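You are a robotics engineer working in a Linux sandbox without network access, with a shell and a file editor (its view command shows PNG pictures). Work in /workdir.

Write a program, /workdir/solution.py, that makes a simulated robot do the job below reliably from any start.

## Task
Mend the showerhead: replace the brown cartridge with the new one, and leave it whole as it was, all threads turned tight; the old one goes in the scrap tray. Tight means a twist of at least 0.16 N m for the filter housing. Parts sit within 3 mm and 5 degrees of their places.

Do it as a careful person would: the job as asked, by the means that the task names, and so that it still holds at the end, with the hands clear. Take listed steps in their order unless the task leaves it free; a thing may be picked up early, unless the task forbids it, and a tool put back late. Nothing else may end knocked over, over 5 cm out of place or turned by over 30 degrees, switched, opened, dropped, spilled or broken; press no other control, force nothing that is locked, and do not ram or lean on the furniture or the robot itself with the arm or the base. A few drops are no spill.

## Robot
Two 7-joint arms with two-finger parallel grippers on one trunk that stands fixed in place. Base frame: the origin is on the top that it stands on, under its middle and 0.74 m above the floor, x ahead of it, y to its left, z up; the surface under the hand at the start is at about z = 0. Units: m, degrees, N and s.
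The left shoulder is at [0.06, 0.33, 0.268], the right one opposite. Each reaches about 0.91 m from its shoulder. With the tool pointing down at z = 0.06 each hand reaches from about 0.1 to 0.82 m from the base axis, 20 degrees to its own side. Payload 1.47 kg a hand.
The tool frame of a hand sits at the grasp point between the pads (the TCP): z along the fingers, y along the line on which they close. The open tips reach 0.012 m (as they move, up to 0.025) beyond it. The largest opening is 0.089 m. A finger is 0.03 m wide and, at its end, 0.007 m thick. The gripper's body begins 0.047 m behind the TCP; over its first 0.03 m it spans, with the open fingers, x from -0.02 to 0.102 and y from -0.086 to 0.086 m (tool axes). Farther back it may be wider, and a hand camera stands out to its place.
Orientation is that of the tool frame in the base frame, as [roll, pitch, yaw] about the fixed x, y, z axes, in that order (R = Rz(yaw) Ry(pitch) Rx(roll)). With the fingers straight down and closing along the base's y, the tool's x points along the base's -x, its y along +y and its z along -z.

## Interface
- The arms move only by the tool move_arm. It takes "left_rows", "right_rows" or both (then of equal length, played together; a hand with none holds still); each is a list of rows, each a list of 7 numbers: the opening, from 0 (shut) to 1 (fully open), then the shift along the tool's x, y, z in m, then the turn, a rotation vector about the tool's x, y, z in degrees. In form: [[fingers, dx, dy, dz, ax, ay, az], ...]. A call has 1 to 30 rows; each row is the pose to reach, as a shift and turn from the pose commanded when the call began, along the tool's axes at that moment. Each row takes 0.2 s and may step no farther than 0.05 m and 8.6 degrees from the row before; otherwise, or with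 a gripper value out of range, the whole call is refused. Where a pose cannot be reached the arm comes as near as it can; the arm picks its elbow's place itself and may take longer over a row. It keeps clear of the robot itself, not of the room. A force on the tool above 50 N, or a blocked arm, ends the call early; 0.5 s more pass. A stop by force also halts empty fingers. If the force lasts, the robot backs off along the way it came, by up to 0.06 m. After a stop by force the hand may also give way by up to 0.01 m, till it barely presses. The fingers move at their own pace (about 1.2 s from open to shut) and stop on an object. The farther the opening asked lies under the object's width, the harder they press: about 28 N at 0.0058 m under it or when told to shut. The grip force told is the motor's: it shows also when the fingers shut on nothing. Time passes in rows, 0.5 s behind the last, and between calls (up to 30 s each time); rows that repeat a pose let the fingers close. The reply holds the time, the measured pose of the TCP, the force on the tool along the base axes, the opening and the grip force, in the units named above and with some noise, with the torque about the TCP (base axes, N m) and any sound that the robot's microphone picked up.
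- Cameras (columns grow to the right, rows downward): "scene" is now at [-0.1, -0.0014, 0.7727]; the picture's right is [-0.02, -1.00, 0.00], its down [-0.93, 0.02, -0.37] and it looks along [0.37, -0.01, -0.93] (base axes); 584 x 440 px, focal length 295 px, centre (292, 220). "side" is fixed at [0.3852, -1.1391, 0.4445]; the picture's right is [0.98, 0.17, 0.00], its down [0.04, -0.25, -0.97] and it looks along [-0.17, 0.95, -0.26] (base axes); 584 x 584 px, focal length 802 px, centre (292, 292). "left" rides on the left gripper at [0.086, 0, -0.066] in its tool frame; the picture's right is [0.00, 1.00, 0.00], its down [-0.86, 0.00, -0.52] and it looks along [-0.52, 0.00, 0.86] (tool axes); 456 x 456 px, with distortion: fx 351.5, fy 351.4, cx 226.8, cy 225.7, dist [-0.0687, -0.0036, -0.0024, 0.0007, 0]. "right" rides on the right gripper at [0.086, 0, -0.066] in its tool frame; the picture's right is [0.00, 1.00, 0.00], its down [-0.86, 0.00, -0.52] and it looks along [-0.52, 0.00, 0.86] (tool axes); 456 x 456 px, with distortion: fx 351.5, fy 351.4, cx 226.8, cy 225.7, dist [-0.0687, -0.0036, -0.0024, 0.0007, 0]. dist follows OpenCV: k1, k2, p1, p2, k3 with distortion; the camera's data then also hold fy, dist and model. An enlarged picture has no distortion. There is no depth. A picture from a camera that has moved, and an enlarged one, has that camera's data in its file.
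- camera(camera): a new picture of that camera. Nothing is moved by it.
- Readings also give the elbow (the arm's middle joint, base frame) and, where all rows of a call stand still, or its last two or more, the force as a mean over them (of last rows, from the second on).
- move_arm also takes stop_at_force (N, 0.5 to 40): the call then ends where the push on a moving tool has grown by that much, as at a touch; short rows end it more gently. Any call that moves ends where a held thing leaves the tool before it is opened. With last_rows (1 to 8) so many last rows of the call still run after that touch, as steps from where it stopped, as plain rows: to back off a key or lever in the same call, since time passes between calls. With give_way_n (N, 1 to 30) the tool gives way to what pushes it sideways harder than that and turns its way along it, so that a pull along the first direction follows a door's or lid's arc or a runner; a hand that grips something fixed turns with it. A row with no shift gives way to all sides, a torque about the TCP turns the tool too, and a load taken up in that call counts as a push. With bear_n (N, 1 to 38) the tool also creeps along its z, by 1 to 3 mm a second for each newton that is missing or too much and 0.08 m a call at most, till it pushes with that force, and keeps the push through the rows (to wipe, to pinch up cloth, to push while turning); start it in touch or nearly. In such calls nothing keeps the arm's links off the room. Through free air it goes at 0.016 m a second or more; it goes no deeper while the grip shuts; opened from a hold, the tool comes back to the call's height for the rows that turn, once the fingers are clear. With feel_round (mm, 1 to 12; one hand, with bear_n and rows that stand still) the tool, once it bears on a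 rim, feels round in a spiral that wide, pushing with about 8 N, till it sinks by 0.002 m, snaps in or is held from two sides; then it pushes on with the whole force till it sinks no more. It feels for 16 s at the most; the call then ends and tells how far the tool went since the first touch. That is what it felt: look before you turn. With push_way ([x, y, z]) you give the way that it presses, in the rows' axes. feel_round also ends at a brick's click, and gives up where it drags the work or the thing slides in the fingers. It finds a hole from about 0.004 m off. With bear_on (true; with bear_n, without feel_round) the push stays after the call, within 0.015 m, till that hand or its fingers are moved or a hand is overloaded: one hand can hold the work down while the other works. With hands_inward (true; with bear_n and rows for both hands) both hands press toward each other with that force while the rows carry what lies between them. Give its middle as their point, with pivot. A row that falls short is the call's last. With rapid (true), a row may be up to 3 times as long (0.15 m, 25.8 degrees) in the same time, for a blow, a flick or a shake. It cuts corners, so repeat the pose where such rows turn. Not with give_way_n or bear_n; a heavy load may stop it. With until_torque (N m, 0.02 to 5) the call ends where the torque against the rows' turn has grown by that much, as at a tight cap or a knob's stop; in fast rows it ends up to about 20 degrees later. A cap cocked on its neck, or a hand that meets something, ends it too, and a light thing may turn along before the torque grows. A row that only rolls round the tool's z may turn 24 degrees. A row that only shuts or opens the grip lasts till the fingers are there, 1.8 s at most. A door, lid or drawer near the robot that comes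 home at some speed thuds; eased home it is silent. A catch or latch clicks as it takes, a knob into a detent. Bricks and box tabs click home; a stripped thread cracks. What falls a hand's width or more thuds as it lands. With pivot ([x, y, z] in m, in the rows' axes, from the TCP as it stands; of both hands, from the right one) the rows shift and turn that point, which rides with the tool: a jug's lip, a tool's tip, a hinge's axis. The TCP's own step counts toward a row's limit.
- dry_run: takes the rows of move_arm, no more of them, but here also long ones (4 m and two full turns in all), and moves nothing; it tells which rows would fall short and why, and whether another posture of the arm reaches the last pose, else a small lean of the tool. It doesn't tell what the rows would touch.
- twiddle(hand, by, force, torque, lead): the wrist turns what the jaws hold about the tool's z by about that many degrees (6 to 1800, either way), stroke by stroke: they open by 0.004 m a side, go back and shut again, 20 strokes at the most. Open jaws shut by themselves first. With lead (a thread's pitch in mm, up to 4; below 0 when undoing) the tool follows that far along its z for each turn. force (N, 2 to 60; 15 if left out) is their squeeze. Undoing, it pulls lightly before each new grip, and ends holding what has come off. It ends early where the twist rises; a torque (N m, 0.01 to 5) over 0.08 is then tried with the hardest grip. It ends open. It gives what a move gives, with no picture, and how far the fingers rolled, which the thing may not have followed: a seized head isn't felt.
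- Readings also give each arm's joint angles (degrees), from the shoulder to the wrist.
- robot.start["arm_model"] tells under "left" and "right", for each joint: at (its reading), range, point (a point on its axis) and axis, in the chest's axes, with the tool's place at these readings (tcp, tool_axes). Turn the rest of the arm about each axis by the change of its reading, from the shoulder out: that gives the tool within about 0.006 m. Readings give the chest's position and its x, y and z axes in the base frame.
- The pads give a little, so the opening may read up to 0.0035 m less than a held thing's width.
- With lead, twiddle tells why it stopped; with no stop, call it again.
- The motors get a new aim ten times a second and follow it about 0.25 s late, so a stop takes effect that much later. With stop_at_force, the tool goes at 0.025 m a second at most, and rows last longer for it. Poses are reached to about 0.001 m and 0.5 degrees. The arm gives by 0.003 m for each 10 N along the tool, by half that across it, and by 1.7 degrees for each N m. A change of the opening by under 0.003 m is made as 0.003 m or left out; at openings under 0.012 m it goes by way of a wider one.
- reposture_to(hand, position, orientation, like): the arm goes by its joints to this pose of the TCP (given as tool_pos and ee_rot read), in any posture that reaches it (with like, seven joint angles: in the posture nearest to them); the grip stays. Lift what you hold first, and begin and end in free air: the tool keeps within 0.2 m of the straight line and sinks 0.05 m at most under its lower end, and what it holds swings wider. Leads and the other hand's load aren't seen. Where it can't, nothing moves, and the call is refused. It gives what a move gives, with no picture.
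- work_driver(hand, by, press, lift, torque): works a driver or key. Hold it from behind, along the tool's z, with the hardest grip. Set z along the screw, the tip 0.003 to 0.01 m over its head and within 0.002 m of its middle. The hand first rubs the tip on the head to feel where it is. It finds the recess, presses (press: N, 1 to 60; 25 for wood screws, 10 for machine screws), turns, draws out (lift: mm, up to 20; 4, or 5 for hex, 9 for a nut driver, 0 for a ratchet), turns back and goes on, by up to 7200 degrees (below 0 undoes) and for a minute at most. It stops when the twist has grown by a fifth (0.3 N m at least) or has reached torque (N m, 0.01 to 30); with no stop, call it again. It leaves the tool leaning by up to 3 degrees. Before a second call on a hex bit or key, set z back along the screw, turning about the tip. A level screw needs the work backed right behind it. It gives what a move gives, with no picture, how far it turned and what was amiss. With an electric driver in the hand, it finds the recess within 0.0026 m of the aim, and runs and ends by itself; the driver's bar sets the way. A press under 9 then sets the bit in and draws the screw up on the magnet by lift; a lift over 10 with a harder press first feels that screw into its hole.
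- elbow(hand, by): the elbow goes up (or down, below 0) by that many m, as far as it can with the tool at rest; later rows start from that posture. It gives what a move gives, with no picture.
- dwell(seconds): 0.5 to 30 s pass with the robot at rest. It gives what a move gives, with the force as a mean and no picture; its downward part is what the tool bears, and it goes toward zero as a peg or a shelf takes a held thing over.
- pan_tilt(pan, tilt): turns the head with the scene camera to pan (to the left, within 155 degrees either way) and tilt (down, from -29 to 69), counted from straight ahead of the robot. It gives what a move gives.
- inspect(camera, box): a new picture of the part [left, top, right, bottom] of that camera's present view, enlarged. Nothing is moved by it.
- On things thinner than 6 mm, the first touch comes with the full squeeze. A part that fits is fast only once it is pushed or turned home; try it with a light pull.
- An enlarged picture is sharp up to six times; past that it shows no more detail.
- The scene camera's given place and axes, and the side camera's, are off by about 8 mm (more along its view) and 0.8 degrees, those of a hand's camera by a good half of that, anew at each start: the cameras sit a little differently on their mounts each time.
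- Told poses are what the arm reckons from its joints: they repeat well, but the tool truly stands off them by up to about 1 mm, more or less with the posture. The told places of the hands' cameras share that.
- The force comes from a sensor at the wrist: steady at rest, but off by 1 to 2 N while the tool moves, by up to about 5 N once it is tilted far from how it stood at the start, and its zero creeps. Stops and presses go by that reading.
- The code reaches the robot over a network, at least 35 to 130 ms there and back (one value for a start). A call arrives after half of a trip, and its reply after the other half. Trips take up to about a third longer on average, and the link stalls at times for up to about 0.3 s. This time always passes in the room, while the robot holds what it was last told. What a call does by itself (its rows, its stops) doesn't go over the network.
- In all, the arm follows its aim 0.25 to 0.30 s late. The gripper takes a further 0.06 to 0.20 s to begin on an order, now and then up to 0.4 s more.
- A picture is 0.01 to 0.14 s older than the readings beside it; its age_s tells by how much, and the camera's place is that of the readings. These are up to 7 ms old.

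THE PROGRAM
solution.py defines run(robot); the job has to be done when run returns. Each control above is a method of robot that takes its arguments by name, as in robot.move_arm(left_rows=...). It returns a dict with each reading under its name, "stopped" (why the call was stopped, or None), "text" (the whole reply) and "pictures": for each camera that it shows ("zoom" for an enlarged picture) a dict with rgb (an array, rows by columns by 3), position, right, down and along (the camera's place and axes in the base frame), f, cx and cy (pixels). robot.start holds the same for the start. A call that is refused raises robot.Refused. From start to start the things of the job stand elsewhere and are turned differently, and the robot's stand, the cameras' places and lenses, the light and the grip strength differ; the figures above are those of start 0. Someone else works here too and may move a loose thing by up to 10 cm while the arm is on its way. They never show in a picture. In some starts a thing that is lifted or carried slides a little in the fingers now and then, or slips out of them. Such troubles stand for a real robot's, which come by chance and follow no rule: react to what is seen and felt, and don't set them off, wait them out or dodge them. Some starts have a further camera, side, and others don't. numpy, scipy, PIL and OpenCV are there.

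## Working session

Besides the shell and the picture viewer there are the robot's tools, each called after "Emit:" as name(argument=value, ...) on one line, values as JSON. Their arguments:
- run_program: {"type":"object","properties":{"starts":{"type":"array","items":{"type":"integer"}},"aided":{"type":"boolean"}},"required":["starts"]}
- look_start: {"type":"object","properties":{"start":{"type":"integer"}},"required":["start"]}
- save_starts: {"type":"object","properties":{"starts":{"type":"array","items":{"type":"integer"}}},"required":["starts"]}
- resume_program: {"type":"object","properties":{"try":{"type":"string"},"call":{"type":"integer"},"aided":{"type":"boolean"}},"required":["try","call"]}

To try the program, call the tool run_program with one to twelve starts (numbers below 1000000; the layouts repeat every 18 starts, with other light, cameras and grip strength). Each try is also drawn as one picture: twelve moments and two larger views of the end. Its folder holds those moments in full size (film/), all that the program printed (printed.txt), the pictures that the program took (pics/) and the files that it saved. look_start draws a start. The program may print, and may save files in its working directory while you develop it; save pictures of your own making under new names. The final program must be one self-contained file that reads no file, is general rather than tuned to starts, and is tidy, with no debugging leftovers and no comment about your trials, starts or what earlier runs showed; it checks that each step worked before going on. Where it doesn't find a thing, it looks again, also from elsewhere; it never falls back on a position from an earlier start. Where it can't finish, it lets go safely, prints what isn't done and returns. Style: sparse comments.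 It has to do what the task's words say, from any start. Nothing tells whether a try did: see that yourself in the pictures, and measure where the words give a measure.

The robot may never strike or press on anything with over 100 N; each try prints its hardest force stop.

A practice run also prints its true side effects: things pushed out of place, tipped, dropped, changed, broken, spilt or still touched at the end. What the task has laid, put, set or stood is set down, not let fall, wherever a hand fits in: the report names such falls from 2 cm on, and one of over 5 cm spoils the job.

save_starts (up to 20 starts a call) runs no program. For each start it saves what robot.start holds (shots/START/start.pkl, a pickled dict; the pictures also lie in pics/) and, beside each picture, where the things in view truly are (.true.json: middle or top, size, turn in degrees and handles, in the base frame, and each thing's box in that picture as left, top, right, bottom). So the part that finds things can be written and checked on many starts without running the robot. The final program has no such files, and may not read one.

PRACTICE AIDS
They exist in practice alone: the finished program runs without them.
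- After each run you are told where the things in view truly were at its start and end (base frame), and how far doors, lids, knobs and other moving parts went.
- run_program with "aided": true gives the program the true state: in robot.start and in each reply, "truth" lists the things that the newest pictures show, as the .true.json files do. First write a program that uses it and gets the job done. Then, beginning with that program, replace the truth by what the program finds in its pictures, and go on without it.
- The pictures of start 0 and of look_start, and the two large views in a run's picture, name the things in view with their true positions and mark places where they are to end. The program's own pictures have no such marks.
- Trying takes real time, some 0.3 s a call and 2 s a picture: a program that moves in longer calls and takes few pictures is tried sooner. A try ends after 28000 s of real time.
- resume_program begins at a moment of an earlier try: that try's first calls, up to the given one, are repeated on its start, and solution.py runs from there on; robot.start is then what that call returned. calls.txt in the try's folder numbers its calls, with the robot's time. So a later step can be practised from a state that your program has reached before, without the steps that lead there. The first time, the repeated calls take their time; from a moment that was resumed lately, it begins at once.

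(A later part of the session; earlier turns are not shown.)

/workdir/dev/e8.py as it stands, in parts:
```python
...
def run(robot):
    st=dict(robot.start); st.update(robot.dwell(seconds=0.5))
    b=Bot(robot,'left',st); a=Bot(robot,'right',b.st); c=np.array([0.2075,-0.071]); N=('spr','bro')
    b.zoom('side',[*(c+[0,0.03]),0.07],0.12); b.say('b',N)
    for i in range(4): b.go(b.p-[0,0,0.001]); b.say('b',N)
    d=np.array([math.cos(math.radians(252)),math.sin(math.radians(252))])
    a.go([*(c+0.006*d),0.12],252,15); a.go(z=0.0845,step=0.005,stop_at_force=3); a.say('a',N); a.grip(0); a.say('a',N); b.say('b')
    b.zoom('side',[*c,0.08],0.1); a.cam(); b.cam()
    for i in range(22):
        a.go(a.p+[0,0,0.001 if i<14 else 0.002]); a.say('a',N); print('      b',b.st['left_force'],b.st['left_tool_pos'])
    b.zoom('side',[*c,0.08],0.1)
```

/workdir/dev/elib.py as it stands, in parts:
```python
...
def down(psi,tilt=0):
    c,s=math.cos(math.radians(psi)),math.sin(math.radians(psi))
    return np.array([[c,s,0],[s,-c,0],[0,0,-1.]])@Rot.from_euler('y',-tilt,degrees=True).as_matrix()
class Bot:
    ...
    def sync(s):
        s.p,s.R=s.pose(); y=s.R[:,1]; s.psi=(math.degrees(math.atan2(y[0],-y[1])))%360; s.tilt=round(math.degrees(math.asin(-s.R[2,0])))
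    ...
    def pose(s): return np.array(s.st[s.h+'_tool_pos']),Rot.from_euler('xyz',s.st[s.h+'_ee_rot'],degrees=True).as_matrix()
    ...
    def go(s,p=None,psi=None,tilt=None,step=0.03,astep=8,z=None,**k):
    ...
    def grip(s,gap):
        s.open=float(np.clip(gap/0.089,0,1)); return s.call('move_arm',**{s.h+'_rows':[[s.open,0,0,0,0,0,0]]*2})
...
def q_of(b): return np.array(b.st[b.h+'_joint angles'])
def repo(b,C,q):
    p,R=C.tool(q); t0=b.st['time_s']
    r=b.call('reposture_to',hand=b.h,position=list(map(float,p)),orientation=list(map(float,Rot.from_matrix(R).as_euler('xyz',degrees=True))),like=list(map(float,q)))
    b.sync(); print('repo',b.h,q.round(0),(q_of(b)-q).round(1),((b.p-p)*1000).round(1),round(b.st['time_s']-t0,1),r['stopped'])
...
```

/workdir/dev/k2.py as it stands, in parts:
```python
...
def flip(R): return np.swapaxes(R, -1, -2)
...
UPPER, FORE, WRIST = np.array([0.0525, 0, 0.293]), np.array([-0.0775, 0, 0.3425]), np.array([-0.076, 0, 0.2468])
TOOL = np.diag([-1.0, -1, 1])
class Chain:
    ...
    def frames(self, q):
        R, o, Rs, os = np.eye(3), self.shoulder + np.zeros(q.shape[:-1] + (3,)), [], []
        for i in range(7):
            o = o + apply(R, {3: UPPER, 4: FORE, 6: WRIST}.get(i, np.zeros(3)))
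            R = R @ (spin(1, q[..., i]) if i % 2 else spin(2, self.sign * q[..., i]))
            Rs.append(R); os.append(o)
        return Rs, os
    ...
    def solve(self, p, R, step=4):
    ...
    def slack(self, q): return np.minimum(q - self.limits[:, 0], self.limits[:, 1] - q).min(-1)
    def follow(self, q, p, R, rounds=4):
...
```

View /workdir/tmp/m_scene_1.png

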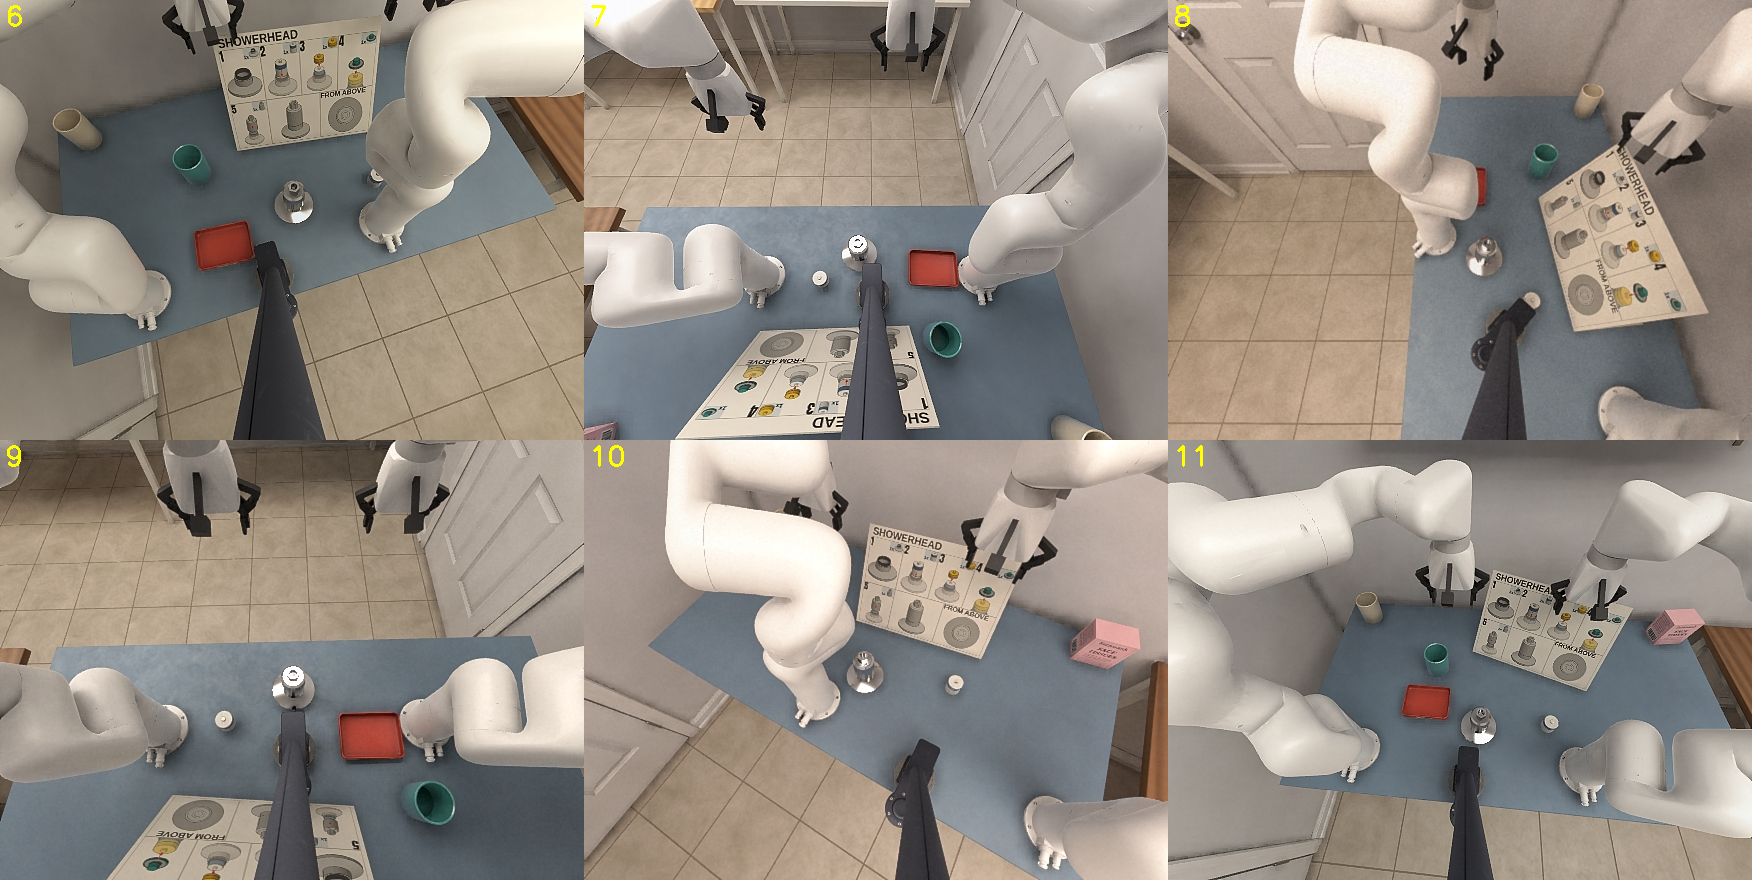

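View /workdir/tmp/m_scene_2.png

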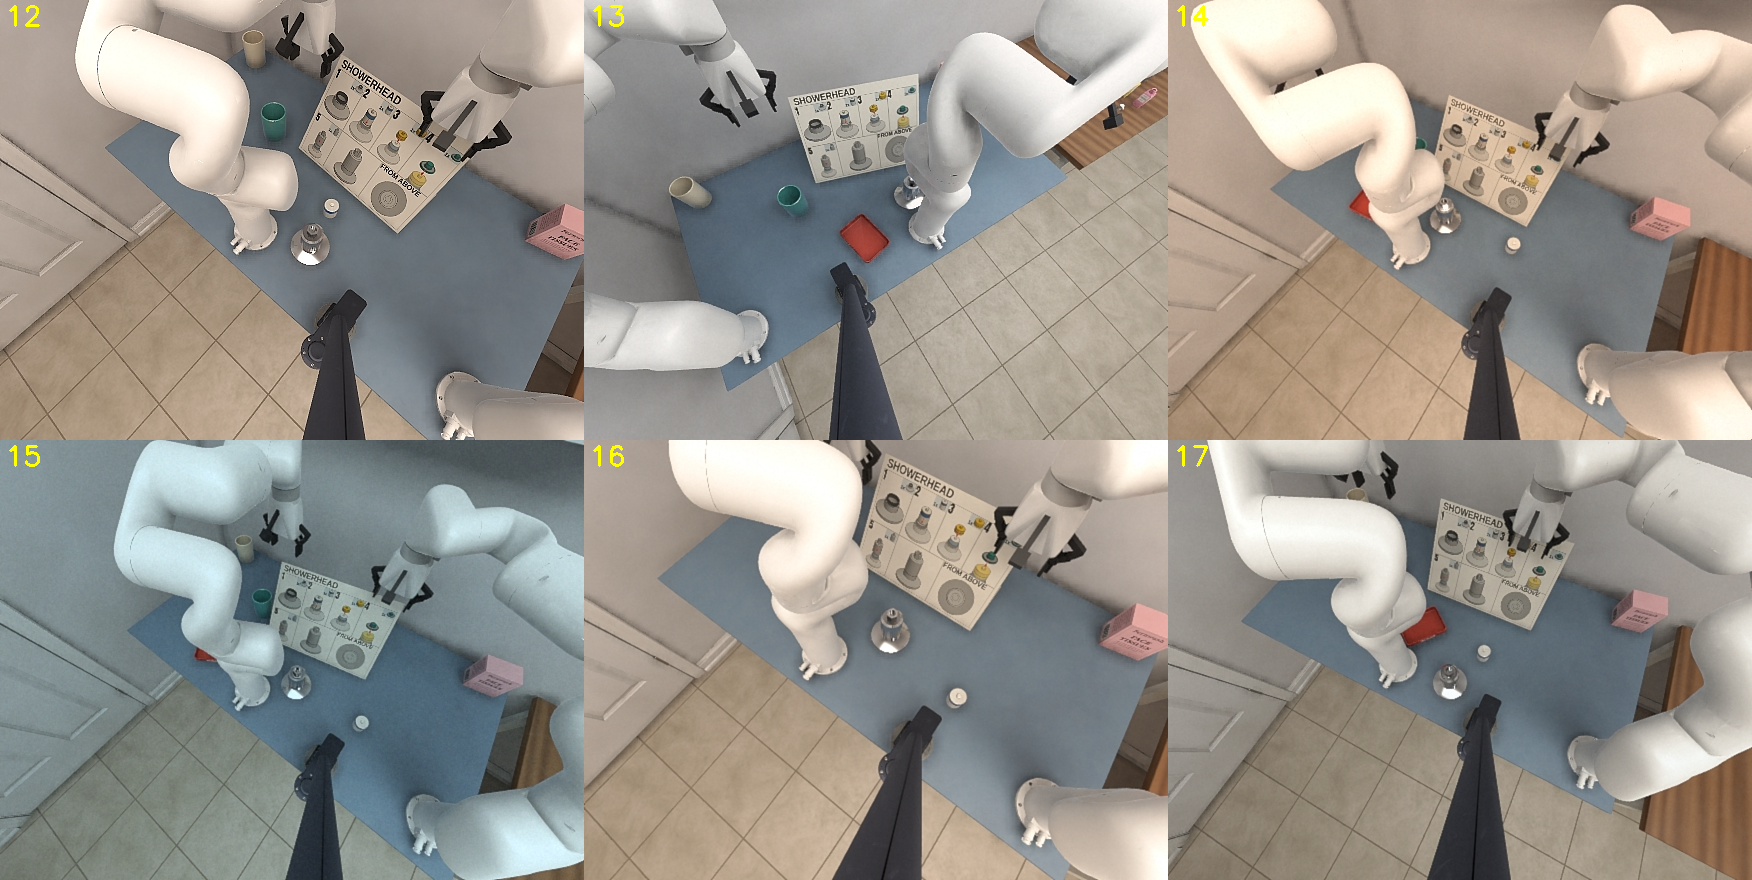

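View /workdir/runs/020_start0/film.png

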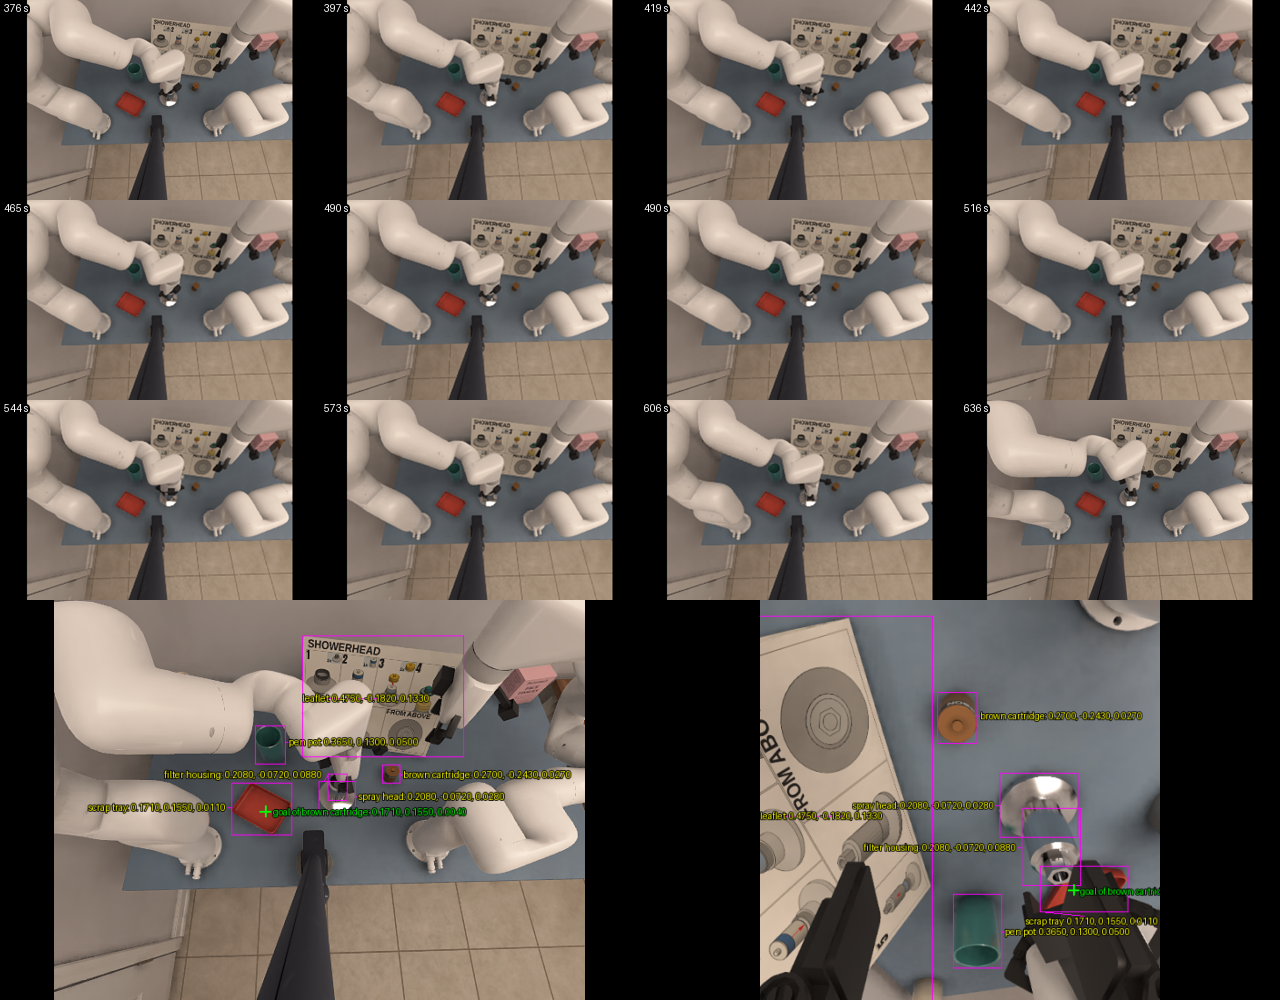

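```bash
cd /workdir && cat > dev/body.py <<'E'
ORIGINS = np.array([[0, 0, 0]] * 3 + [UPPER, UPPER + FORE, UPPER + FORE, UPPER + FORE + WRIST])
LINKS = [(1, (0, .075, 0), (0, .075, .11), .05), (1, (0, .07, .12), (0, 0, .12), .048), (1, (0, 0, .12), (0, 0, .22), .048),
         (2, (0, 0, .22), (.0525, 0, .293), .048), (2, (.0525, 0, .293), (.0525, -.08, .293), .047),
         (3, (.0525, -.08, .293), (-.025, -.08, .39), .045), (3, (-.025, -.08, .39), (-.025, 0, .40), .045),
         (4, (-.025, 0, .40), (-.025, 0, .53), .044), (4, (-.025, 0, .53), (-.025, .04, .6355), .04),
         (5, (-.025, 0, .6355), (-.101, 0, .6355), .042), (5, (-.101, 0, .62), (-.101, 0, .73), .04)]
HAND = [((0, s * .018, -.14), (0, s * .018, -.08), .034) for s in (1, -1)] + [((0, s * .067, -.06), (0, s * .046, -.035), .014) for s in (1, -1)] + [
        ((.091, 0, -.084), (.091, 0, -.084), .021), ((-.043, 0, -.09), (-.043, 0, -.112), .022)]
FINGERS = [((0, s * .04, -.02), (0, s * .038, .008), .014) for s in (1, -1)]
TRUNK = [((.06, .33, 0), (.06, .33, .268), .048), ((.06, -.33, 0), (.06, -.33, .268), .048), ((0, 0, 0), (0, 0, .04), .048),
         ((-.07, 0, .1), (.045, 0, .1), .03), ((0, 0, .1), (-.16, 0, .72), .02)]
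def beads(a, b, r):
    a, b = np.array(a, float), np.array(b, float)
    return [np.append(a + (b - a) * t, r) for t in np.linspace(0, 1, 1 + math.ceil(np.linalg.norm(b - a) / max(r, 0.025)))]
class Body(Chain):
    def __init__(s, side, limits):
        super().__init__(side, limits)
        rows = [(k, *((b[:3] - ORIGINS[k]) * [1, s.sign, 1]), b[3], i) for i,(k, *c) in enumerate(LINKS) for b in beads(*c)]
        rows += [(6, *(TOOL @ b[:3]), b[3], 11+i) for i,c in enumerate(HAND + FINGERS) for b in beads(*c)]
        rows = np.array(rows); s.link, s.local, s.radius, s.cap = rows[:, 0].astype(int), rows[:, 1:4], rows[:, 4], rows[:,5].astype(int)
    def balls(s, q):
        Rs, os = s.frames(q)
        return np.concatenate([os[k][..., None, :] + s.local[s.link == k] @ flip(Rs[k]) for k in range(1, 7)], -2)
FIXED = np.array([np.append(b,i) for i,c in enumerate(TRUNK) for b in beads(*c)])
LIM=[[-175.0, 175.0], [-116.0, 118.0], [-175.0, 175.0], [-3.0, 181.0], [-175.0, 175.0], [-95.0, 178.0], [-175.0, 175.0]]
def gaps(a, ra, b, rb): return np.linalg.norm(a[..., :, None, :] - b[..., None, :, :], axis=-1) - ra[:, None] - rb
def pairs(B,q,O,qo):
    P=B.balls(q); out={}
    m=B.link>=3; g=gaps(P[...,m,:],B.radius[m],FIXED[:,:3],FIXED[:,3]); out['fix']=(g,B.cap[m],FIXED[:,4].astype(int))
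    m=B.link>=5; n=B.link<=2; out['self']=(gaps(P[...,m,:],B.radius[m],P[...,n,:],B.radius[n]),B.cap[m],B.cap[n])
    out['oth']=(gaps(P,B.radius,O.balls(qo),O.radius),B.cap,O.cap)
    return out
E
cat > dev/e15.py <<'E'
def run(robot):
    st=dict(robot.start); rng=np.random.default_rng(int(st['left_tool_pos'][0]*1e4)); B={h:Body(h,LIM) for h in('left','right')}; bots={h:Bot(robot,h,st) for h in B}; data=[]
    for h in B: bots[h].grip(0.07)
    for it in range(70):
        h,o=(('left','right'),('right','left'))[it//12%2]; b=bots[h]; C=B[h]; qo=q_of(bots[o])
        for k in range(200):
            tg=np.array([(0.06,0.33),(0.06,-0.33),(0,0),C.shoulder[:2]][rng.integers(4)]); a=np.radians(rng.uniform(-70,70)); u=np.array([np.cos(a),np.sin(a)])
            tilt=rng.choice([0,0,0,15,45]); z=rng.choice([0.17,0.17,0.25]) if abs(tg[1])<0.1 else rng.choice([0.06,0.1,0.17]); psi=rng.uniform(0,360)
            p=np.array([*(tg+0.27*u),z])
            if z<0.16 and abs(p[1])<0.22: continue
            q=C.solve(p,down(psi,tilt),6); q=q[(C.slack(q)>15)&(abs(q[:,6])<150)]
            if not len(q): continue
            q=q[(C.frames(q)[1][3][:,2]>0.35)&(C.balls(q)[...,1].min(-1)>-0.55)&(C.balls(q)[...,0].min(-1)>-0.2)]
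            if not len(q): continue
            q=q[rng.integers(len(q))]
            if min(v[0].min() for v in pairs(C,q,B[o],qo).values())>0.06: break
        try:
            b.go(z=0.32); repo(b,C,C.follow(q,p+[0,0,0.32-z],down(psi,tilt),8)); b.go(z=z)
        except robot.Refused as e: print('ref',str(e)[:100]); b.sync(); continue
        q0=q_of(b); p0=b.p.copy(); log=[]
        for k in range(6):
            r=b.go(b.p-[*(0.04*u),0],step=0.02); log.append((q_of(b),b.pose()[0]))
            if r['stopped'] or 'short' in r['text']: break
        txt=[l for l in r['text'].split('\n') if 'short' in l or 'stopped' in l]
        data.append(dict(h=h,q0=q0,log=log,qo=qo,txt=txt,u=u,p0=p0,R=down(psi,tilt)))
        b.go(p0)
        if it%12==11: b.go(z=0.36)
    pickle.dump(data,open('data.pkl','wb'))
E
cat dev/elib.py dev/k2.py dev/body.py dev/e15.py > solution.py; python -c "
import solution as s; B=s.Body('left',s.LIM); print(len(B.link))"
```

```text
60
```

Emit:
run_program(starts=[7,9], aided=true)

```text
start 7: the program ran to its end; ended at 978 s after 532 calls; force stops 0; side effects: none; picture: runs/021_start7/film.png
truly, at the start (base frame, m): spray head middle [0.128, 0.04, 0.028], turned 108.0 degrees; new cartridge middle [0.046, 0.152, 0.027], turned -88.0 degrees; filter housing middle [0.128, 0.04, 0.088], turned 108.0 degrees; scrap tray top [0.079, -0.189, 0.004], turned 87.0 degrees
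truly, at the end (base frame, m): spray head middle [0.128, 0.04, 0.028], turned 108.0 degrees; new cartridge middle [0.046, 0.152, 0.027], turned -88.0 degrees; filter housing middle [0.128, 0.04, 0.088], turned 108.0 degrees; scrap tray top [0.079, -0.189, 0.004], turned 87.0 degrees; scrap tray middle [0.079, -0.189, 0.011], turned 87.0 degrees
8.   55. -145.  134. -151.  -95.   70.] [ 0.2 -0.1  0.   0.1  0.1  0.1  0.1] [ 0.2  0.2 -0.7] 4.9 None
repo left [-64.  25. 128. 118.  -6.  71. 118.] [ 1.9  1.1 -1.2 -0.  -1.2  0.2  0.8] [-0.2  0.3 -0.2] 4.4 None
repo left [  42.  -30.  -55.  116. -204.  -83.   86.] [  9.1  65.9 -68.9   0.9  53.3  -3.2 -74.9] [-0.4 -0.2  0.1] 7.1 None
repo left [124. -24. -53. 115. -20.  81. -32.] [-5.8  2.4  4.   0.5  2.8 -1.3 -2.6] [-0.3 -0.1  0.2] 4.5 None
repo left [ 137.   54. -147.  135.   26.   93.  118.] [-3.5  1.7  1.5 -0.3  1.7  1.4 -2.4] [-0.1  0.2  0.4] 4.1 None
repo left [ 148.   43. -140.  128. -141.  -81.  -63.] [-2.5  1.7  0.6  0.3  1.5 -1.4 -2.3] [ 0.1 -0.2  0.3] 6.4 None
repo left [-46.  41. 125. 118. -33.  89. -47.] [ 1.1  1.  -0.3 -0.2 -0.7  0.8  0.9] [-0.1  0.3  0. ] 7.4 None
repo left [-213.   13.  151.  114.  174.  -78.  -11.] [ 43.4  15.2 -25.2   1.8 -16.5  -4.5  22.9] [-0.2 -0.5 -0.1] 5.7 None
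repo left [-108.   29.  103.  107.  163.  -91. -133.] [-0.6 -1.6 -0.8 -0.1  1.   0.4 -1.8] [-0.1 -0.3 -0.3] 3.9 None
ref it found no way there; nothing moved
repo left [-224.   12.  164.  114.  177.  -78.  -52.] [ 56.   13.8 -37.4   1.2 -17.1  -4.1  23.5] [-0.1 -0.2  0. ] 2.9 None
repo left [ 50.  -4. -34. 108.   5. 119.  10.] [-9.8  0.5  9.4 -0.1  0.3  0.1 -0.8] [ 0.   0.  -0.3] 7.9 None
repo left [-78.  52. 149. 135. -24.  92. -38.] [ 3.3  1.9 -1.3 -0.  -1.8  1.1  2.4] [-0.4 -0.4  0.3] 4.2 None
repo right [ -32.  -16.   41.  114. -169.  -79.  130.] [-0.9 -0.1  0.5 -0.1  0.4 -0.1 -0.4] [0.3 0.3 0.1] 4.7 None
repo right [  89.   48. -129.  126.   48.  132.   18.] [-1.4  1.   0.7 -0.4  0.2  1.1 -1.1] [ 0.3  0.1 -0.3] 7.6 None
repo right [ 12. -41. -36. 140.  22.  86.  75.] [-2.1  0.9  1.5 -0.1  1.1  0.6 -1.2] [0.1 0.  0.1] 2.8 None
repo right [-163.   14.  149.  114.  173.  -78. -125.] [12.5  1.9 -9.2 -0.2 -3.1 -0.7  3.9] [ 0.3 -0.4  0.3] 6.7 None
repo right [-76. -59.  36. 134.  31.  98. -15.] [-2.8 -1.6  0.9 -0.3  1.3  1.5 -2. ] [-0.2  0.3 -0.3] 6.9 None
repo right [-190.   45.  161.  136.  -13.   87. -144.] [ 21.6   7.5 -12.   -1.1 -10.8   5.5  13.5] [-0.2  0.4  1.1] 4.3 None
ref it found no way there; nothing moved
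repo right [ 40. -42.  -4. 137.  -3.  85. -12.] [ 0.   0.  -0.1  0.   0.  -0.1  0. ] [ 0.   0.2 -0.2] 4.6 None
repo right [  -4.  -47.  -24.  136.  -17.   88. -121.] [ 0.4 -0.4 -0.2  0.1 -0.3  0.1  0.4] [-0.5  0.4  0. ] 2.8 None
repo right [ 115.   26. -143.  123. -149.  -79.  -89.] [-4.8  2.   2.4  0.5  2.1 -1.3 -2.8] [-0.2  0.5  0. ] 5.1 None

start 9: the program ran to its end; ended at 985 s after 510 calls; force stops 0; side effects: none; picture: runs/021_start9/film.png
truly, at the start (base frame, m): spray head middle [0.157, -0.002, 0.028], turned 125.0 degrees; new cartridge middle [0.073, 0.169, 0.027], turned 23.0 degrees; filter housing middle [0.157, -0.002, 0.088], turned 125.0 degrees; scrap tray top [0.034, -0.188, 0.004], turned 90.0 degrees
truly, at the end (base frame, m): spray head middle [0.157, -0.002, 0.028], turned 125.0 degrees; new cartridge middle [0.073, 0.169, 0.027], turned 23.0 degrees; filter housing middle [0.157, -0.002, 0.088], turned 125.0 degrees; scrap tray top [0.034, -0.188, 0.004], turned 90.0 degrees
-1.7  0.2 -1.2  0.3  1.7] [-0.9  0.2 -0. ] 4.1 None
repo right [  1. -33.  21. 128.  16.  98.  20.] [ 0.6  0.3 -0.4  0.1 -0.3 -0.1  0.3] [ 0.7 -0.5 -0.8] 2.6 None
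repo right [ 156.   16. -163.  119. -160.  -76.  -91.] [-9.8  1.2  7.2  0.5  2.4 -0.8 -3.3] [ 0.  -0.6 -0.6] 6.3 None
repo left [-73.  48. 143. 131. -27.  91.  22.] [ 1.9  1.2 -0.8 -0.1 -1.3  0.8  1.4] [-0.   0.3 -0.4] 3.8 None
repo left [ 64. -37. -12. 138.   1.  66. 148.] [-4.4  0.5  3.2  0.   2.7  0.1 -2.4] [ 0.1  0.1 -0.3] 4.1 None
repo left [ 13. -42. -11. 137.  -7.  85.  24.] [-1.1  0.2  0.8 -0.1  0.5  0.  -0.7] [-0.6  0.3  0.2] 3.3 None
repo left [  21.  -37.  -54.  130. -165.  -61.  -80.] [-1.4  1.4 -0.2  0.   1.7 -0.5 -2.4] [ 0.   0.5 -0.2] 4.1 None
repo left [ 52. -47. -55. 118. 143. -93.  -8.] [-1.6  1.5 -0.2 -0.1  1.   1.  -1.9] [-0.9  0.9  0.1] 7.4 None
ref it found no way there; nothing moved
repo left [-162.   32.  124.  116.  154.  -84.   15.] [ 3.4  2.9 -0.5  0.4 -2.3 -1.4  3.4] [-0.4  0.   0.2] 4.9 None
ref it found no way there; nothing moved
repo left [ 39. -26. -54. 115. 159. -82. -65.] [ 0.8 -0.2 -0.4 -0.1 -0.3 -0.2  0.3] [ 0.5  0.3 -0.2] 4.9 None
repo left [ 101.   59. -143.  134.   31.   98.   45.] [-2.5  1.6  0.6 -0.2  1.3  1.3 -2. ] [-0.1  0.6  0.1] 5.7 None
repo left [-37. -28.  55. 119.  23. 125.  -0.] [ 3.2  2.2 -1.9  0.1 -0.8 -0.9  2.2] [0.4 0.4 0.1] 5.0 None
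repo left [-139.   55.  140.  133.  -17.   92.   99.] [ 1.3  1.  -0.5  0.  -0.7  0.4  1.2] [-0.4 -0.5 -0.4] 3.6 None
ref it found no way there; nothing moved
repo right [ -3. -51.  33. 134.  25.  92.  56.] [-0.1 -0.1  0.   0.   0.  -0.  -0.1] [ 0.  -0.1  0.2] 5.1 None
repo right [ -50.  -40.   56.  117. -148.  -88.   96.] [-0.4 -0.5  0.1  0.2  0.3 -0.3 -0.4] [-0.4  0.3 -0.5] 5.3 None
repo right [ -67.  -15.   38.  114. -170.  -78.   68.] [ 1.5  0.1 -1.2  0.1 -0.2  0.3  0.3] [-0.1 -0.3 -0.4] 2.2 None
repo right [  1.  16.  79.  96. -15.  81.   9.] [ 1.2 -2.5 -2.7  0.6  2.4 -0.9 -1.7] [-0.3 -0.1 -0.2] 4.6 None
repo right [ -17.  -12.   24.  114. -175.  -78.   28.] [-1.2 -0.1  0.8  0.   0.3 -0.  -0.4] [ 0.3 -0.1  0.1] 4.4 None
ref it found no way there; nothing moved
repo right [-73. -32.  53. 117. 193. -76.  54.] [ 35.8  15.1 -16.9  -0.5 -18.2   1.3  24.4] [-0.1  0.7  0.6] 8.2 None
repo right [ 153.   41. -139.  125.   21.  103.  -17.] [-4.6  2.8  2.2 -0.5  1.9  1.6 -3. ] [-0.2 -0.   0.9] 7.8 None
repo right [-103.  -41.  144.   47.   35.  105.   56.] [ 2.5 -1.  -5.8  0.3  3.6  0.8 -1.3] [-0.1  0.1 -0.6] 6.3 None
```

```bash
cd /workdir && ls runs/021_start7 && cat > tmp/an.py <<'E'
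import sys,pickle,re; sys.path.insert(0,'/workdir')
exec(open('dev/elib.py').read()+open('dev/k2.py').read()+open('dev/body.py').read())
B={h:Body(h,LIM) for h in('left','right')}
D=sum([pickle.load(open(f'runs/021_start{s}/data.pkl','rb')) for s in(7,9)],[])
rows=[]
for d in D:
    h=d['h']; o='left' if h=='right' else 'right'; C=B[h]; q,p=d['log'][-1]
    P=pairs(C,q,B[o],d['qo']); best=[]
    for k,(g,a,b) in P.items():
        i,j=np.unravel_index(g.argmin(),g.shape); best.append((g.min(),k,a[i],b[j]))
    best.sort()
    qq=d['q0']; errs=[]
    for k,(ql,pl) in enumerate(d['log']):
        for t in(0.5,1): qq=C.follow(qq,d['p0']-np.array([*d['u'],0])*0.04*(k+t),d['R'])
        errs.append(int(np.abs(qq-ql).max()))
    t=' '.join(d['txt']); m=re.search(r'\(([^)]*)\)',t)
    rows.append((best[0][1],best[0][2],best[0][3],round(best[0][0]*1000),f"{best[1][1]}{best[1][2]}-{best[1][3]} {best[1][0]*1000:.0f}",'slack %.0f'%C.slack(q),errs,t[t.find('row'):][:70]))
for r in sorted(rows): print(*r)
E
python tmp/an.py | cut -c1-150
```

```text
calls.txt
data.pkl
film
film.png
pics
printed.txt
solution.py
fix 5 4 6 self14-0 87 slack 6 [0, 0, 0, 9] row 1 (row 1: the arm would meet the robot's body; short by 0.006 m an
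fix 5 4 7 self14-0 89 slack 2 [0, 19, 29, 33] row 1 (row 1: the arm would meet the robot's body; short by 0.004 m an
fix 5 4 12 self15-0 82 slack 7 [0, 1, 3, 14] row 1 (row 1: the arm would meet the robot's body; short by 0.02 m and
fix 7 4 15 oth9-3 91 slack 13 [0, 0, 0, 0, 18, 18] row 1 (row 1: the arm would meet the other arm; short by 0.018 m and 0
fix 8 0 13 self9-0 109 slack -0 [0, 0, 0, 24] row 2 (row 2: the arm would meet the robot's body; short by 0.022 m an
fix 8 0 15 self15-0 86 slack -0 [0, 0, 22, 33] row 1 (row 1: joint 2, 4 at its end (1 is at the shoulder); short by 0
fix 8 0 20 self9-0 96 slack -0 [5, 23, 88] row 2 (left hand): the arm was blocked (forearm on something outside);
fix 8 1 15 self12-0 106 slack -0 [0, 0, 28, 36] row 1 (row 1: joint 2, 4 at its end (1 is at the shoulder); short by 0
fix 8 4 -4 self15-0 110 slack 6 [0, 0, 0, 0, 0, 2] row 2 (row 2: the arm would meet the robot's body; short by 0.02 m and
fix 9 0 49 self9-0 98 slack 1 [0, 4] row 2 (row 2: the arm would meet the robot's body; short by 0.01 m and
fix 9 1 44 self9-0 95 slack 0 [0, 0, 10] row 2 (row 2: the arm would meet the robot's body; short by 0.02 m and
fix 9 4 4 self15-0 105 slack 36 [0, 0, 0, 1, 23] row 2 (row 2: the arm would meet the robot's body; short by 0.007 m an
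fix 9 4 26 self9-1 171 slack 18 [0, 1, 2, 4] row 1 (row 1: the arm would meet the robot's body; short by 0.01 m and
fix 11 0 21 self10-1 84 slack 12 [6, 6, 12] row 2 (row 2: the arm would meet the robot's body; short by 0.013 m an
fix 11 1 23 self9-1 77 slack 8 [0, 0, 0, 7] row 1 (row 1: the arm would meet the robot's body; short by 0.011 m an
fix 11 1 25 self9-1 76 slack 7 [0, 1, 0, 9] row 1 (row 1: the arm would meet the robot's body; short by 0.013 m an
fix 12 1 33 self9-1 84 slack 10 [0, 13, 18] row 1 (row 1: the arm would meet the robot's body; short by 0.02 m and
fix 13 0 20 self10-1 79 slack 8 [0, 1, 0, 4] row 2 (row 2: the arm would meet the robot's body; short by 0.015 m an
fix 13 0 25 self10-1 91 slack 14 [4, 75, 93, 100] row 1 (row 1: the arm would meet the robot's body; short by 0.005 m an
fix 13 0 26 self13-0 118 slack 1 [0, 0, 4, 16] row 1 (row 1: the arm would meet the robot's body; short by 0.019 m an
fix 13 0 28 self11-0 95 slack 18 [0, 0, 1] row 2 (row 2: the arm would meet the robot's body; short by 0.006 m an
fix 13 1 9 self13-0 86 slack 9 [0, 0, 0, 8] row 1 (row 1: the arm would meet the robot's body; short by 0.01 m and
fix 13 1 21 self13-0 99 slack 16 [0, 0, 0, 2] row 2 (row 2: the arm would meet the robot's body; short by 0.01 m and
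fix 13 1 25 self10-1 89 slack 12 [0, 1, 1, 8] row 1 (row 1: the arm would meet the robot's body; short by 0.02 m and
fix 13 1 27 self16-0 113 slack 6 [0, 0, 0, 12] row 1 (row 1: the arm would meet the robot's body; short by 0.012 m an
fix 13 1 29 oth3-15 88 slack 15 [0, 0, 0, 3] row 2 (row 2: the arm would meet the robot's body; short by 0.023 m an
fix 13 4 -2 oth9-15 96 slack 33 [0, 0, 0, 0, 0, 4] row 1 (row 1: the arm would meet the robot's body; short by 0.009 m an
fix 13 4 -2 oth9-3 119 slack -0 [0, 4, 25, 42, 54, 52] row 1 (row 1: the arm would meet the robot's body; short by 0.016 m an
fix 13 4 -2 self9-0 153 slack 29 [0, 0, 0, 0, 0, 3] row 1 (row 1: the arm would meet the robot's body; short by 0.005 m an
fix 14 0 13 self14-0 52 slack 6 [0, 0, 0, 11] row 1 (row 1: the arm would meet the robot's body; short by 0.009 m an
fix 14 0 14 self14-0 90 slack 19 [0, 0, 0, 7] row 1 (row 1: the arm would meet the robot's body; short by 0.013 m an
fix 14 0 15 self14-0 82 slack 20 [0, 0, 0, 6] row 1 (row 1: the arm would meet the robot's body; short by 0.007 m an
fix 14 0 17 self14-0 86 slack 9 [0, 0, 0, 11] row 1 (row 1: the arm would meet the robot's body; short by 0.015 m an
fix 14 0 22 self10-1 97 slack 16 [7, 16, 11, 17] row 1 (row 1: the arm would meet the robot's body; short by 0.02 m and
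fix 14 0 25 self9-1 124 slack 15 [0, 0, 1] row 3 (row 3: the arm would meet the robot's body; short by 0.008 m an
fix 14 0 27 self10-1 106 slack 11 [1, 1, 5] row 2 (row 2: the arm would meet the robot's body; short by 0.017 m an
fix 14 0 27 self9-1 103 slack 18 [2, 2, 2] row 3 (row 3: the arm would meet the robot's body; short by 0.003 m an
fix 14 0 27 self9-1 91 slack 12 [0, 0, 0, 7] row 1 (row 1: the arm would meet the robot's body; short by 0.004 m an
fix 14 0 31 self9-0 46 slack 8 [25, 25, 31] row 3 (row 3: the arm would meet the robot's body; short by 0.006 m an
fix 14 1 14 self14-0 15 slack 3 [0, 7, 24, 39] row 2 (row 2: the arm would meet the robot's body; short by 0.013 m an
fix 14 1 15 self14-0 65 slack 10 [0, 0, 0, 4] row 2 (row 2: the arm would meet the robot's body; short by 0.015 m an
fix 14 1 18 self14-0 88 slack -0 [0, 0, 5, 9] row 2 (row 2: the arm would meet the robot's body; short by 0.014 m an
fix 14 1 24 self9-1 87 slack 13 [2, 1, 2, 4] row 3 (row 3: the arm would meet the robot's body; short by 0.016 m an
fix 14 1 27 self9-0 30 slack 7 [0, 1, 2] row 2 (row 2: the arm would meet the robot's body; short by 0.008 m an
fix 14 4 0 self9-0 110 slack 7 [1, 0, 0, 2, 8, 11] row 1 (row 1: the arm would meet the robot's body; short by 0.014 m an
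fix 14 4 5 self16-1 171 slack 10 [0, 0, 2, 5, 11, 13] row 2 (row 2: the arm would meet the robot's body; short by 0.016 m an
fix 15 0 8 self15-0 82 slack 16 [0, 2, 9] row 1 (row 1: the arm would meet the robot's body; short by 0.006 m an
fix 15 0 21 self15-0 45 slack 2 [1, 0, 41] row 2 (row 2: the arm would meet the robot's body; short by 0.02 m and
fix 15 0 22 self15-0 71 slack 22 [0, 0, 1, 8] row 1 (row 1: the arm would meet the robot's body; short by 0.02 m and
fix 15 0 23 self15-1 94 slack 20 [0, 0, 2] row 3 (row 3: the arm would meet the robot's body; short by 0.012 m an
fix 15 0 24 oth10-15 65 slack 58 [7, 3, 3] row 3 (row 3: the arm would meet the other arm; short by 0.009 m and 0
fix 15 0 25 self15-0 94 slack 28 [0, 0, 7] row 1 (row 1: the arm would meet the robot's body; short by 0.007 m an
fix 15 0 27 self15-1 70 slack 20 [0, 0, 0, 4] row 2 (row 2: the arm would meet the robot's body; short by 0.005 m an
fix 15 0 38 self15-0 87 slack 1 [0, 0, 16] row 2 (row 2: the arm would meet the robot's body; short by 0.012 m an
fix 15 1 13 self15-0 64 slack 15 [0, 0, 12, 13] row 1 (row 1: the arm would meet the robot's body; short by 0.013 m an
fix 15 1 19 self15-0 27 slack 6 [0, 0, 0, 9] row 1 (row 1: the arm would meet the robot's body; short by 0.006 m an
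fix 15 1 23 self15-1 89 slack 24 [0, 0, 6] row 1 (row 1: the arm would meet the robot's body; short by 0.003 m an
fix 15 4 -1 oth8-0 173 slack 34 [0, 0, 0, 1] row 3 (row 3: the arm would meet the robot's body; short by 0.008 m an
fix 16 0 11 self16-0 29 slack 5 [0, 0, 0, 5] row 3 (row 3: the arm would meet the robot's body; short by 0.012 m an
fix 16 0 20 self16-0 47 slack 5 [0, 0, 0, 8] row 2 (row 2: the arm would meet the robot's body; short by 0.02 m and
fix 16 0 24 self12-1 93 slack 21 [0, 1, 0, 12, 15] row 1 (row 1: the arm would meet the robot's body; short by 0.013 m an
fix 16 1 14 self16-0 16 slack 4 [0, 11, 10, 30] row 3 (row 3: the arm would meet the robot's body; short by 0.012 m an
fix 16 1 17 self14-0 38 slack 10 [0, 0, 0, 0, 12] row 1 (row 1: the arm would meet the robot's body; short by 0.007 m an
fix 16 1 17 self16-0 53 slack 5 [0, 0, 0, 7] row 2 (row 2: the arm would meet the robot's body; short by 0.017 m an
fix 16 1 18 self10-1 85 slack 11 [0, 5, 4, 8] row 2 (row 2: the arm would meet the robot's body; short by 0.021 m an
fix 16 1 18 self16-0 19 slack 4 [0, 0, 0, 16] row 2 (row 2: the arm would meet the robot's body; short by 0.01 m and
fix 16 1 18 self9-1 82 slack 11 [2, 2, 1, 2] row 2 (row 2: the arm would meet the robot's body; short by 0.008 m an
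fix 16 1 24 self9-0 35 slack 1 [0, 0, 0, 14, 26] row 1 (row 1: the arm would meet the robot's body; short by 0.02 m and
fix 16 1 26 self16-0 92 slack 14 [0, 2, 8, 12] row 2 (row 2: the arm would meet the robot's body; short by 0.004 m an
fix 16 1 28 self16-0 86 slack 19 [0, 0, 0, 3] row 2 (row 2: the arm would meet the robot's body; short by 0.004 m an
fix 16 4 0 self13-0 132 slack 33 [0, 0, 0, 0, 0, 1] row 2 (row 2: the arm would meet the robot's body; short by 0.009 m an
fix 16 4 11 self13-0 191 slack 20 [1, 0, 0, 2, 6, 10] 
fix 16 4 12 oth10-3 108 slack 28 [1, 0, 1, 0, 0, 0] 
fix 17 0 27 self17-0 111 slack 23 [1, 1, 0, 1, 5] row 2 (row 2: the arm would meet the robot's body; short by 0.007 m an
fix 17 0 42 self16-0 174 slack 21 [0, 0, 0, 0, 13] row 1 (row 1: the arm would meet the robot's body; short by 0.02 m and
fix 17 1 42 self16-0 182 slack 21 [0, 0, 1, 3] row 2 (row 2: the arm would meet the robot's body; short by 0.013 m an
fix 17 4 -1 self15-0 64 slack 31 [0, 0, 0, 0, 0, 0] row 2 (row 2: the arm would meet the robot's body; short by 0.005 m an
fix 17 4 2 self14-0 122 slack 41 [0, 0, 0, 0, 0, 0] row 2 (row 2: the arm would meet the robot's body; short by 0.004 m an
fix 17 4 4 oth9-15 120 slack 33 [0, 0, 0, 0, 0, 0] row 2 (row 2: the arm would meet the robot's body; short by 0.005 m an
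fix 18 0 33 oth3-17 104 slack 3 [0, 0, 0, 3] row 2 (row 2: the arm would meet the robot's body; short by 0.013 m an
fix 18 0 33 self16-0 117 slack 18 [0, 0, 1, 1, 7] row 1 (row 1: the arm would meet the robot's body; short by 0.011 m an
fix 18 1 21 oth14-0 70 slack 33 [0, 1, 2, 3] row 2 (row 2: the arm would meet the other arm; short by 0.01 m and 0.
fix 18 1 29 self9-0 47 slack 12 [0, 0, 0, 6] row 2 (row 2: the arm would meet the robot's body; short by 0.006 m an
fix 18 4 2 oth9-15 117 slack 23 [0, 0, 1, 1, 1, 3] row 2 (row 2: the arm would meet the robot's body; short by 0.02 m and
fix 18 4 4 oth9-2 106 slack 28 [0, 0, 0, 0, 0, 3] row 2 (row 2: the arm would meet the robot's body; short by 0.016 m an
fix 18 4 4 self9-0 171 slack 37 [0, 3, 2, 2, 2, 3] row 2 (row 2: the arm would meet the robot's body; short by 0.013 m an
fix 18 4 29 self13-0 198 slack 38 [0, 0, 0, 0, 0, 0] 
fix 18 4 34 self13-0 121 slack 48 [0, 0, 1, 0, 0, 1] 
oth 8 0 6 fix15-0 42 slack 66 [0, 0, 2] row 1 (row 1: the arm would meet the other arm; short by 0.005 m and 0
oth 10 2 2 fix14-4 9 slack 57 [0, 0, 1, 1, 3] row 1 (row 1: the arm would meet the other arm; short by 0.008 m and 0
oth 14 0 13 fix16-0 24 slack 34 [0, 0, 0, 0, 3] row 1 (row 1: the arm would meet the other arm; short by 0.02 m and 0.
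self 9 0 36 fix15-0 43 slack 2 [0, 9, 23] row 1 (row 1: the arm would meet the robot's body; short by 0.02 m and
self 9 0 41 fix8-1 80 slack 13 [4] row 3 (row 3: the arm would meet the robot's body; short by 0.013 m an
self 10 0 3 fix13-0 26 slack 16 [5, 3, 2, 6] row 2 (row 2: the arm would meet the robot's body; short by 0.012 m an
self 10 0 4 fix15-1 11 slack 14 [5, 14, 5, 5] row 2 (row 2: the arm would meet the robot's body; short by 0.012 m an
self 10 0 5 fix16-1 24 slack 13 [4, 13, 4, 9] row 2 (row 2: the arm would meet the robot's body; short by 0.004 m an
self 10 0 8 fix14-1 31 slack 18 [10, 16, 11] row 2 (row 2: the arm would meet the robot's body; short by 0.009 m an
self 10 0 10 fix15-1 25 slack 14 [0, 0, 9] row 1 (row 1: the arm would meet the robot's body; short by 0.007 m an
self 10 0 11 fix11-1 14 slack 12 [3, 2, 22] row 2 (row 2: the arm would meet the robot's body; short by 0.005 m an
self 10 0 12 fix18-1 48 slack 21 [0, 0, 0, 7] row 1 (row 1: the arm would meet the robot's body; short by 0.005 m an
self 10 0 13 fix15-0 26 slack 7 [0, 1, 9] row 1 (row 1: the arm would meet the robot's body; short by 0.006 m an
self 10 0 14 fix15-0 28 slack 10 [0, 7, 12] row 2 (row 2: the arm would meet the robot's body; short by 0.012 m an
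self 11 0 -3 fix16-1 29 slack 14 [1, 2, 5, 16] row 3 (row 3: the arm would meet the robot's body; short by 0.013 m an
self 11 0 18 fix15-0 71 slack 26 [0, 0, 8] row 1 (row 1: the arm would meet the robot's body; short by 0.019 m an
self 12 0 9 fix16-1 25 slack 10 [55, 76, 102, 124] row 2 (row 2: the arm would meet the robot's body; short by 0.015 m an
self 12 0 10 fix16-0 30 slack 3 [1, 1, 10, 25] row 3 (row 3: the arm would meet the robot's body; short by 0.007 m an
self 12 0 12 fix14-0 67 slack 11 [1, 5, 9] row 1 (row 1: the arm would meet the robot's body; short by 0.006 m an
self 13 0 16 fix13-1 22 slack 12 [2, 1, 16, 17] row 1 (row 1: the arm would meet the robot's body; short by 0.02 m and
self 13 0 17 fix13-1 22 slack 12 [0, 1, 24, 24] row 1 (row 1: the arm would meet the robot's body; short by 0.013 m an
self 14 0 3 fix14-0 29 slack 11 [0, 0, 3, 9] row 1 (row 1: the arm would meet the robot's body; short by 0.014 m an
self 14 0 3 fix16-1 23 slack 4 [0, 0, 35, 48] row 3 (row 3: the arm would meet the robot's body; short by 0.012 m an
self 15 0 11 fix14-1 71 slack 25 [0, 0, 7] row 1 (row 1: the arm would meet the robot's body; short by 0.02 m and
self 16 0 5 fix14-0 47 slack 9 [0, 0, 4, 14] row 1 (row 1: the arm would meet the robot's body; short by 0.02 m and
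self 16 0 6 fix13-1 13 slack 6 [0, 0, 5, 14] row 2 (row 2: the arm would meet the robot's body; short by 0.019 m an
self 16 0 8 fix13-0 18 slack 7 [0, 0, 0, 9] row 1 (row 1: the arm would meet the robot's body; short by 0.008 m an
self 16 0 8 fix14-0 12 slack 6 [0, 0, 0, 7] row 2 (row 2: the arm would meet the robot's body; short by 0.023 m an
self 16 0 10 fix17-0 41 slack 28 [0, 0, 0, 3] row 2 (row 2: the arm would meet the robot's body; short by 0.016 m an
self 16 0 12 fix13-0 21 slack 5 [0, 0, 0, 12] row 3 (row 3: the arm would meet the robot's body; short by 0.013 m an
self 16 0 12 fix16-1 21 slack 5 [0, 0, 19, 19] row 2 (row 2: the arm would meet the robot's body; short by 0.02 m and
self 16 0 16 fix16-1 28 slack 10 [0, 0, 0, 5, 14] row 1 (row 1: the arm would meet the robot's body; short by 0.02 m and
self 16 0 17 fix18-0 28 slack 23 [4, 1, 1, 0, 6] row 1 (row 1: the arm would meet the robot's body; short by 0.005 m an
self 16 0 27 fix16-0 27 slack 0 [0, 0, 0, 4, 22] row 1 (row 1: the arm would meet the robot's body; short by 0.02 m and
```

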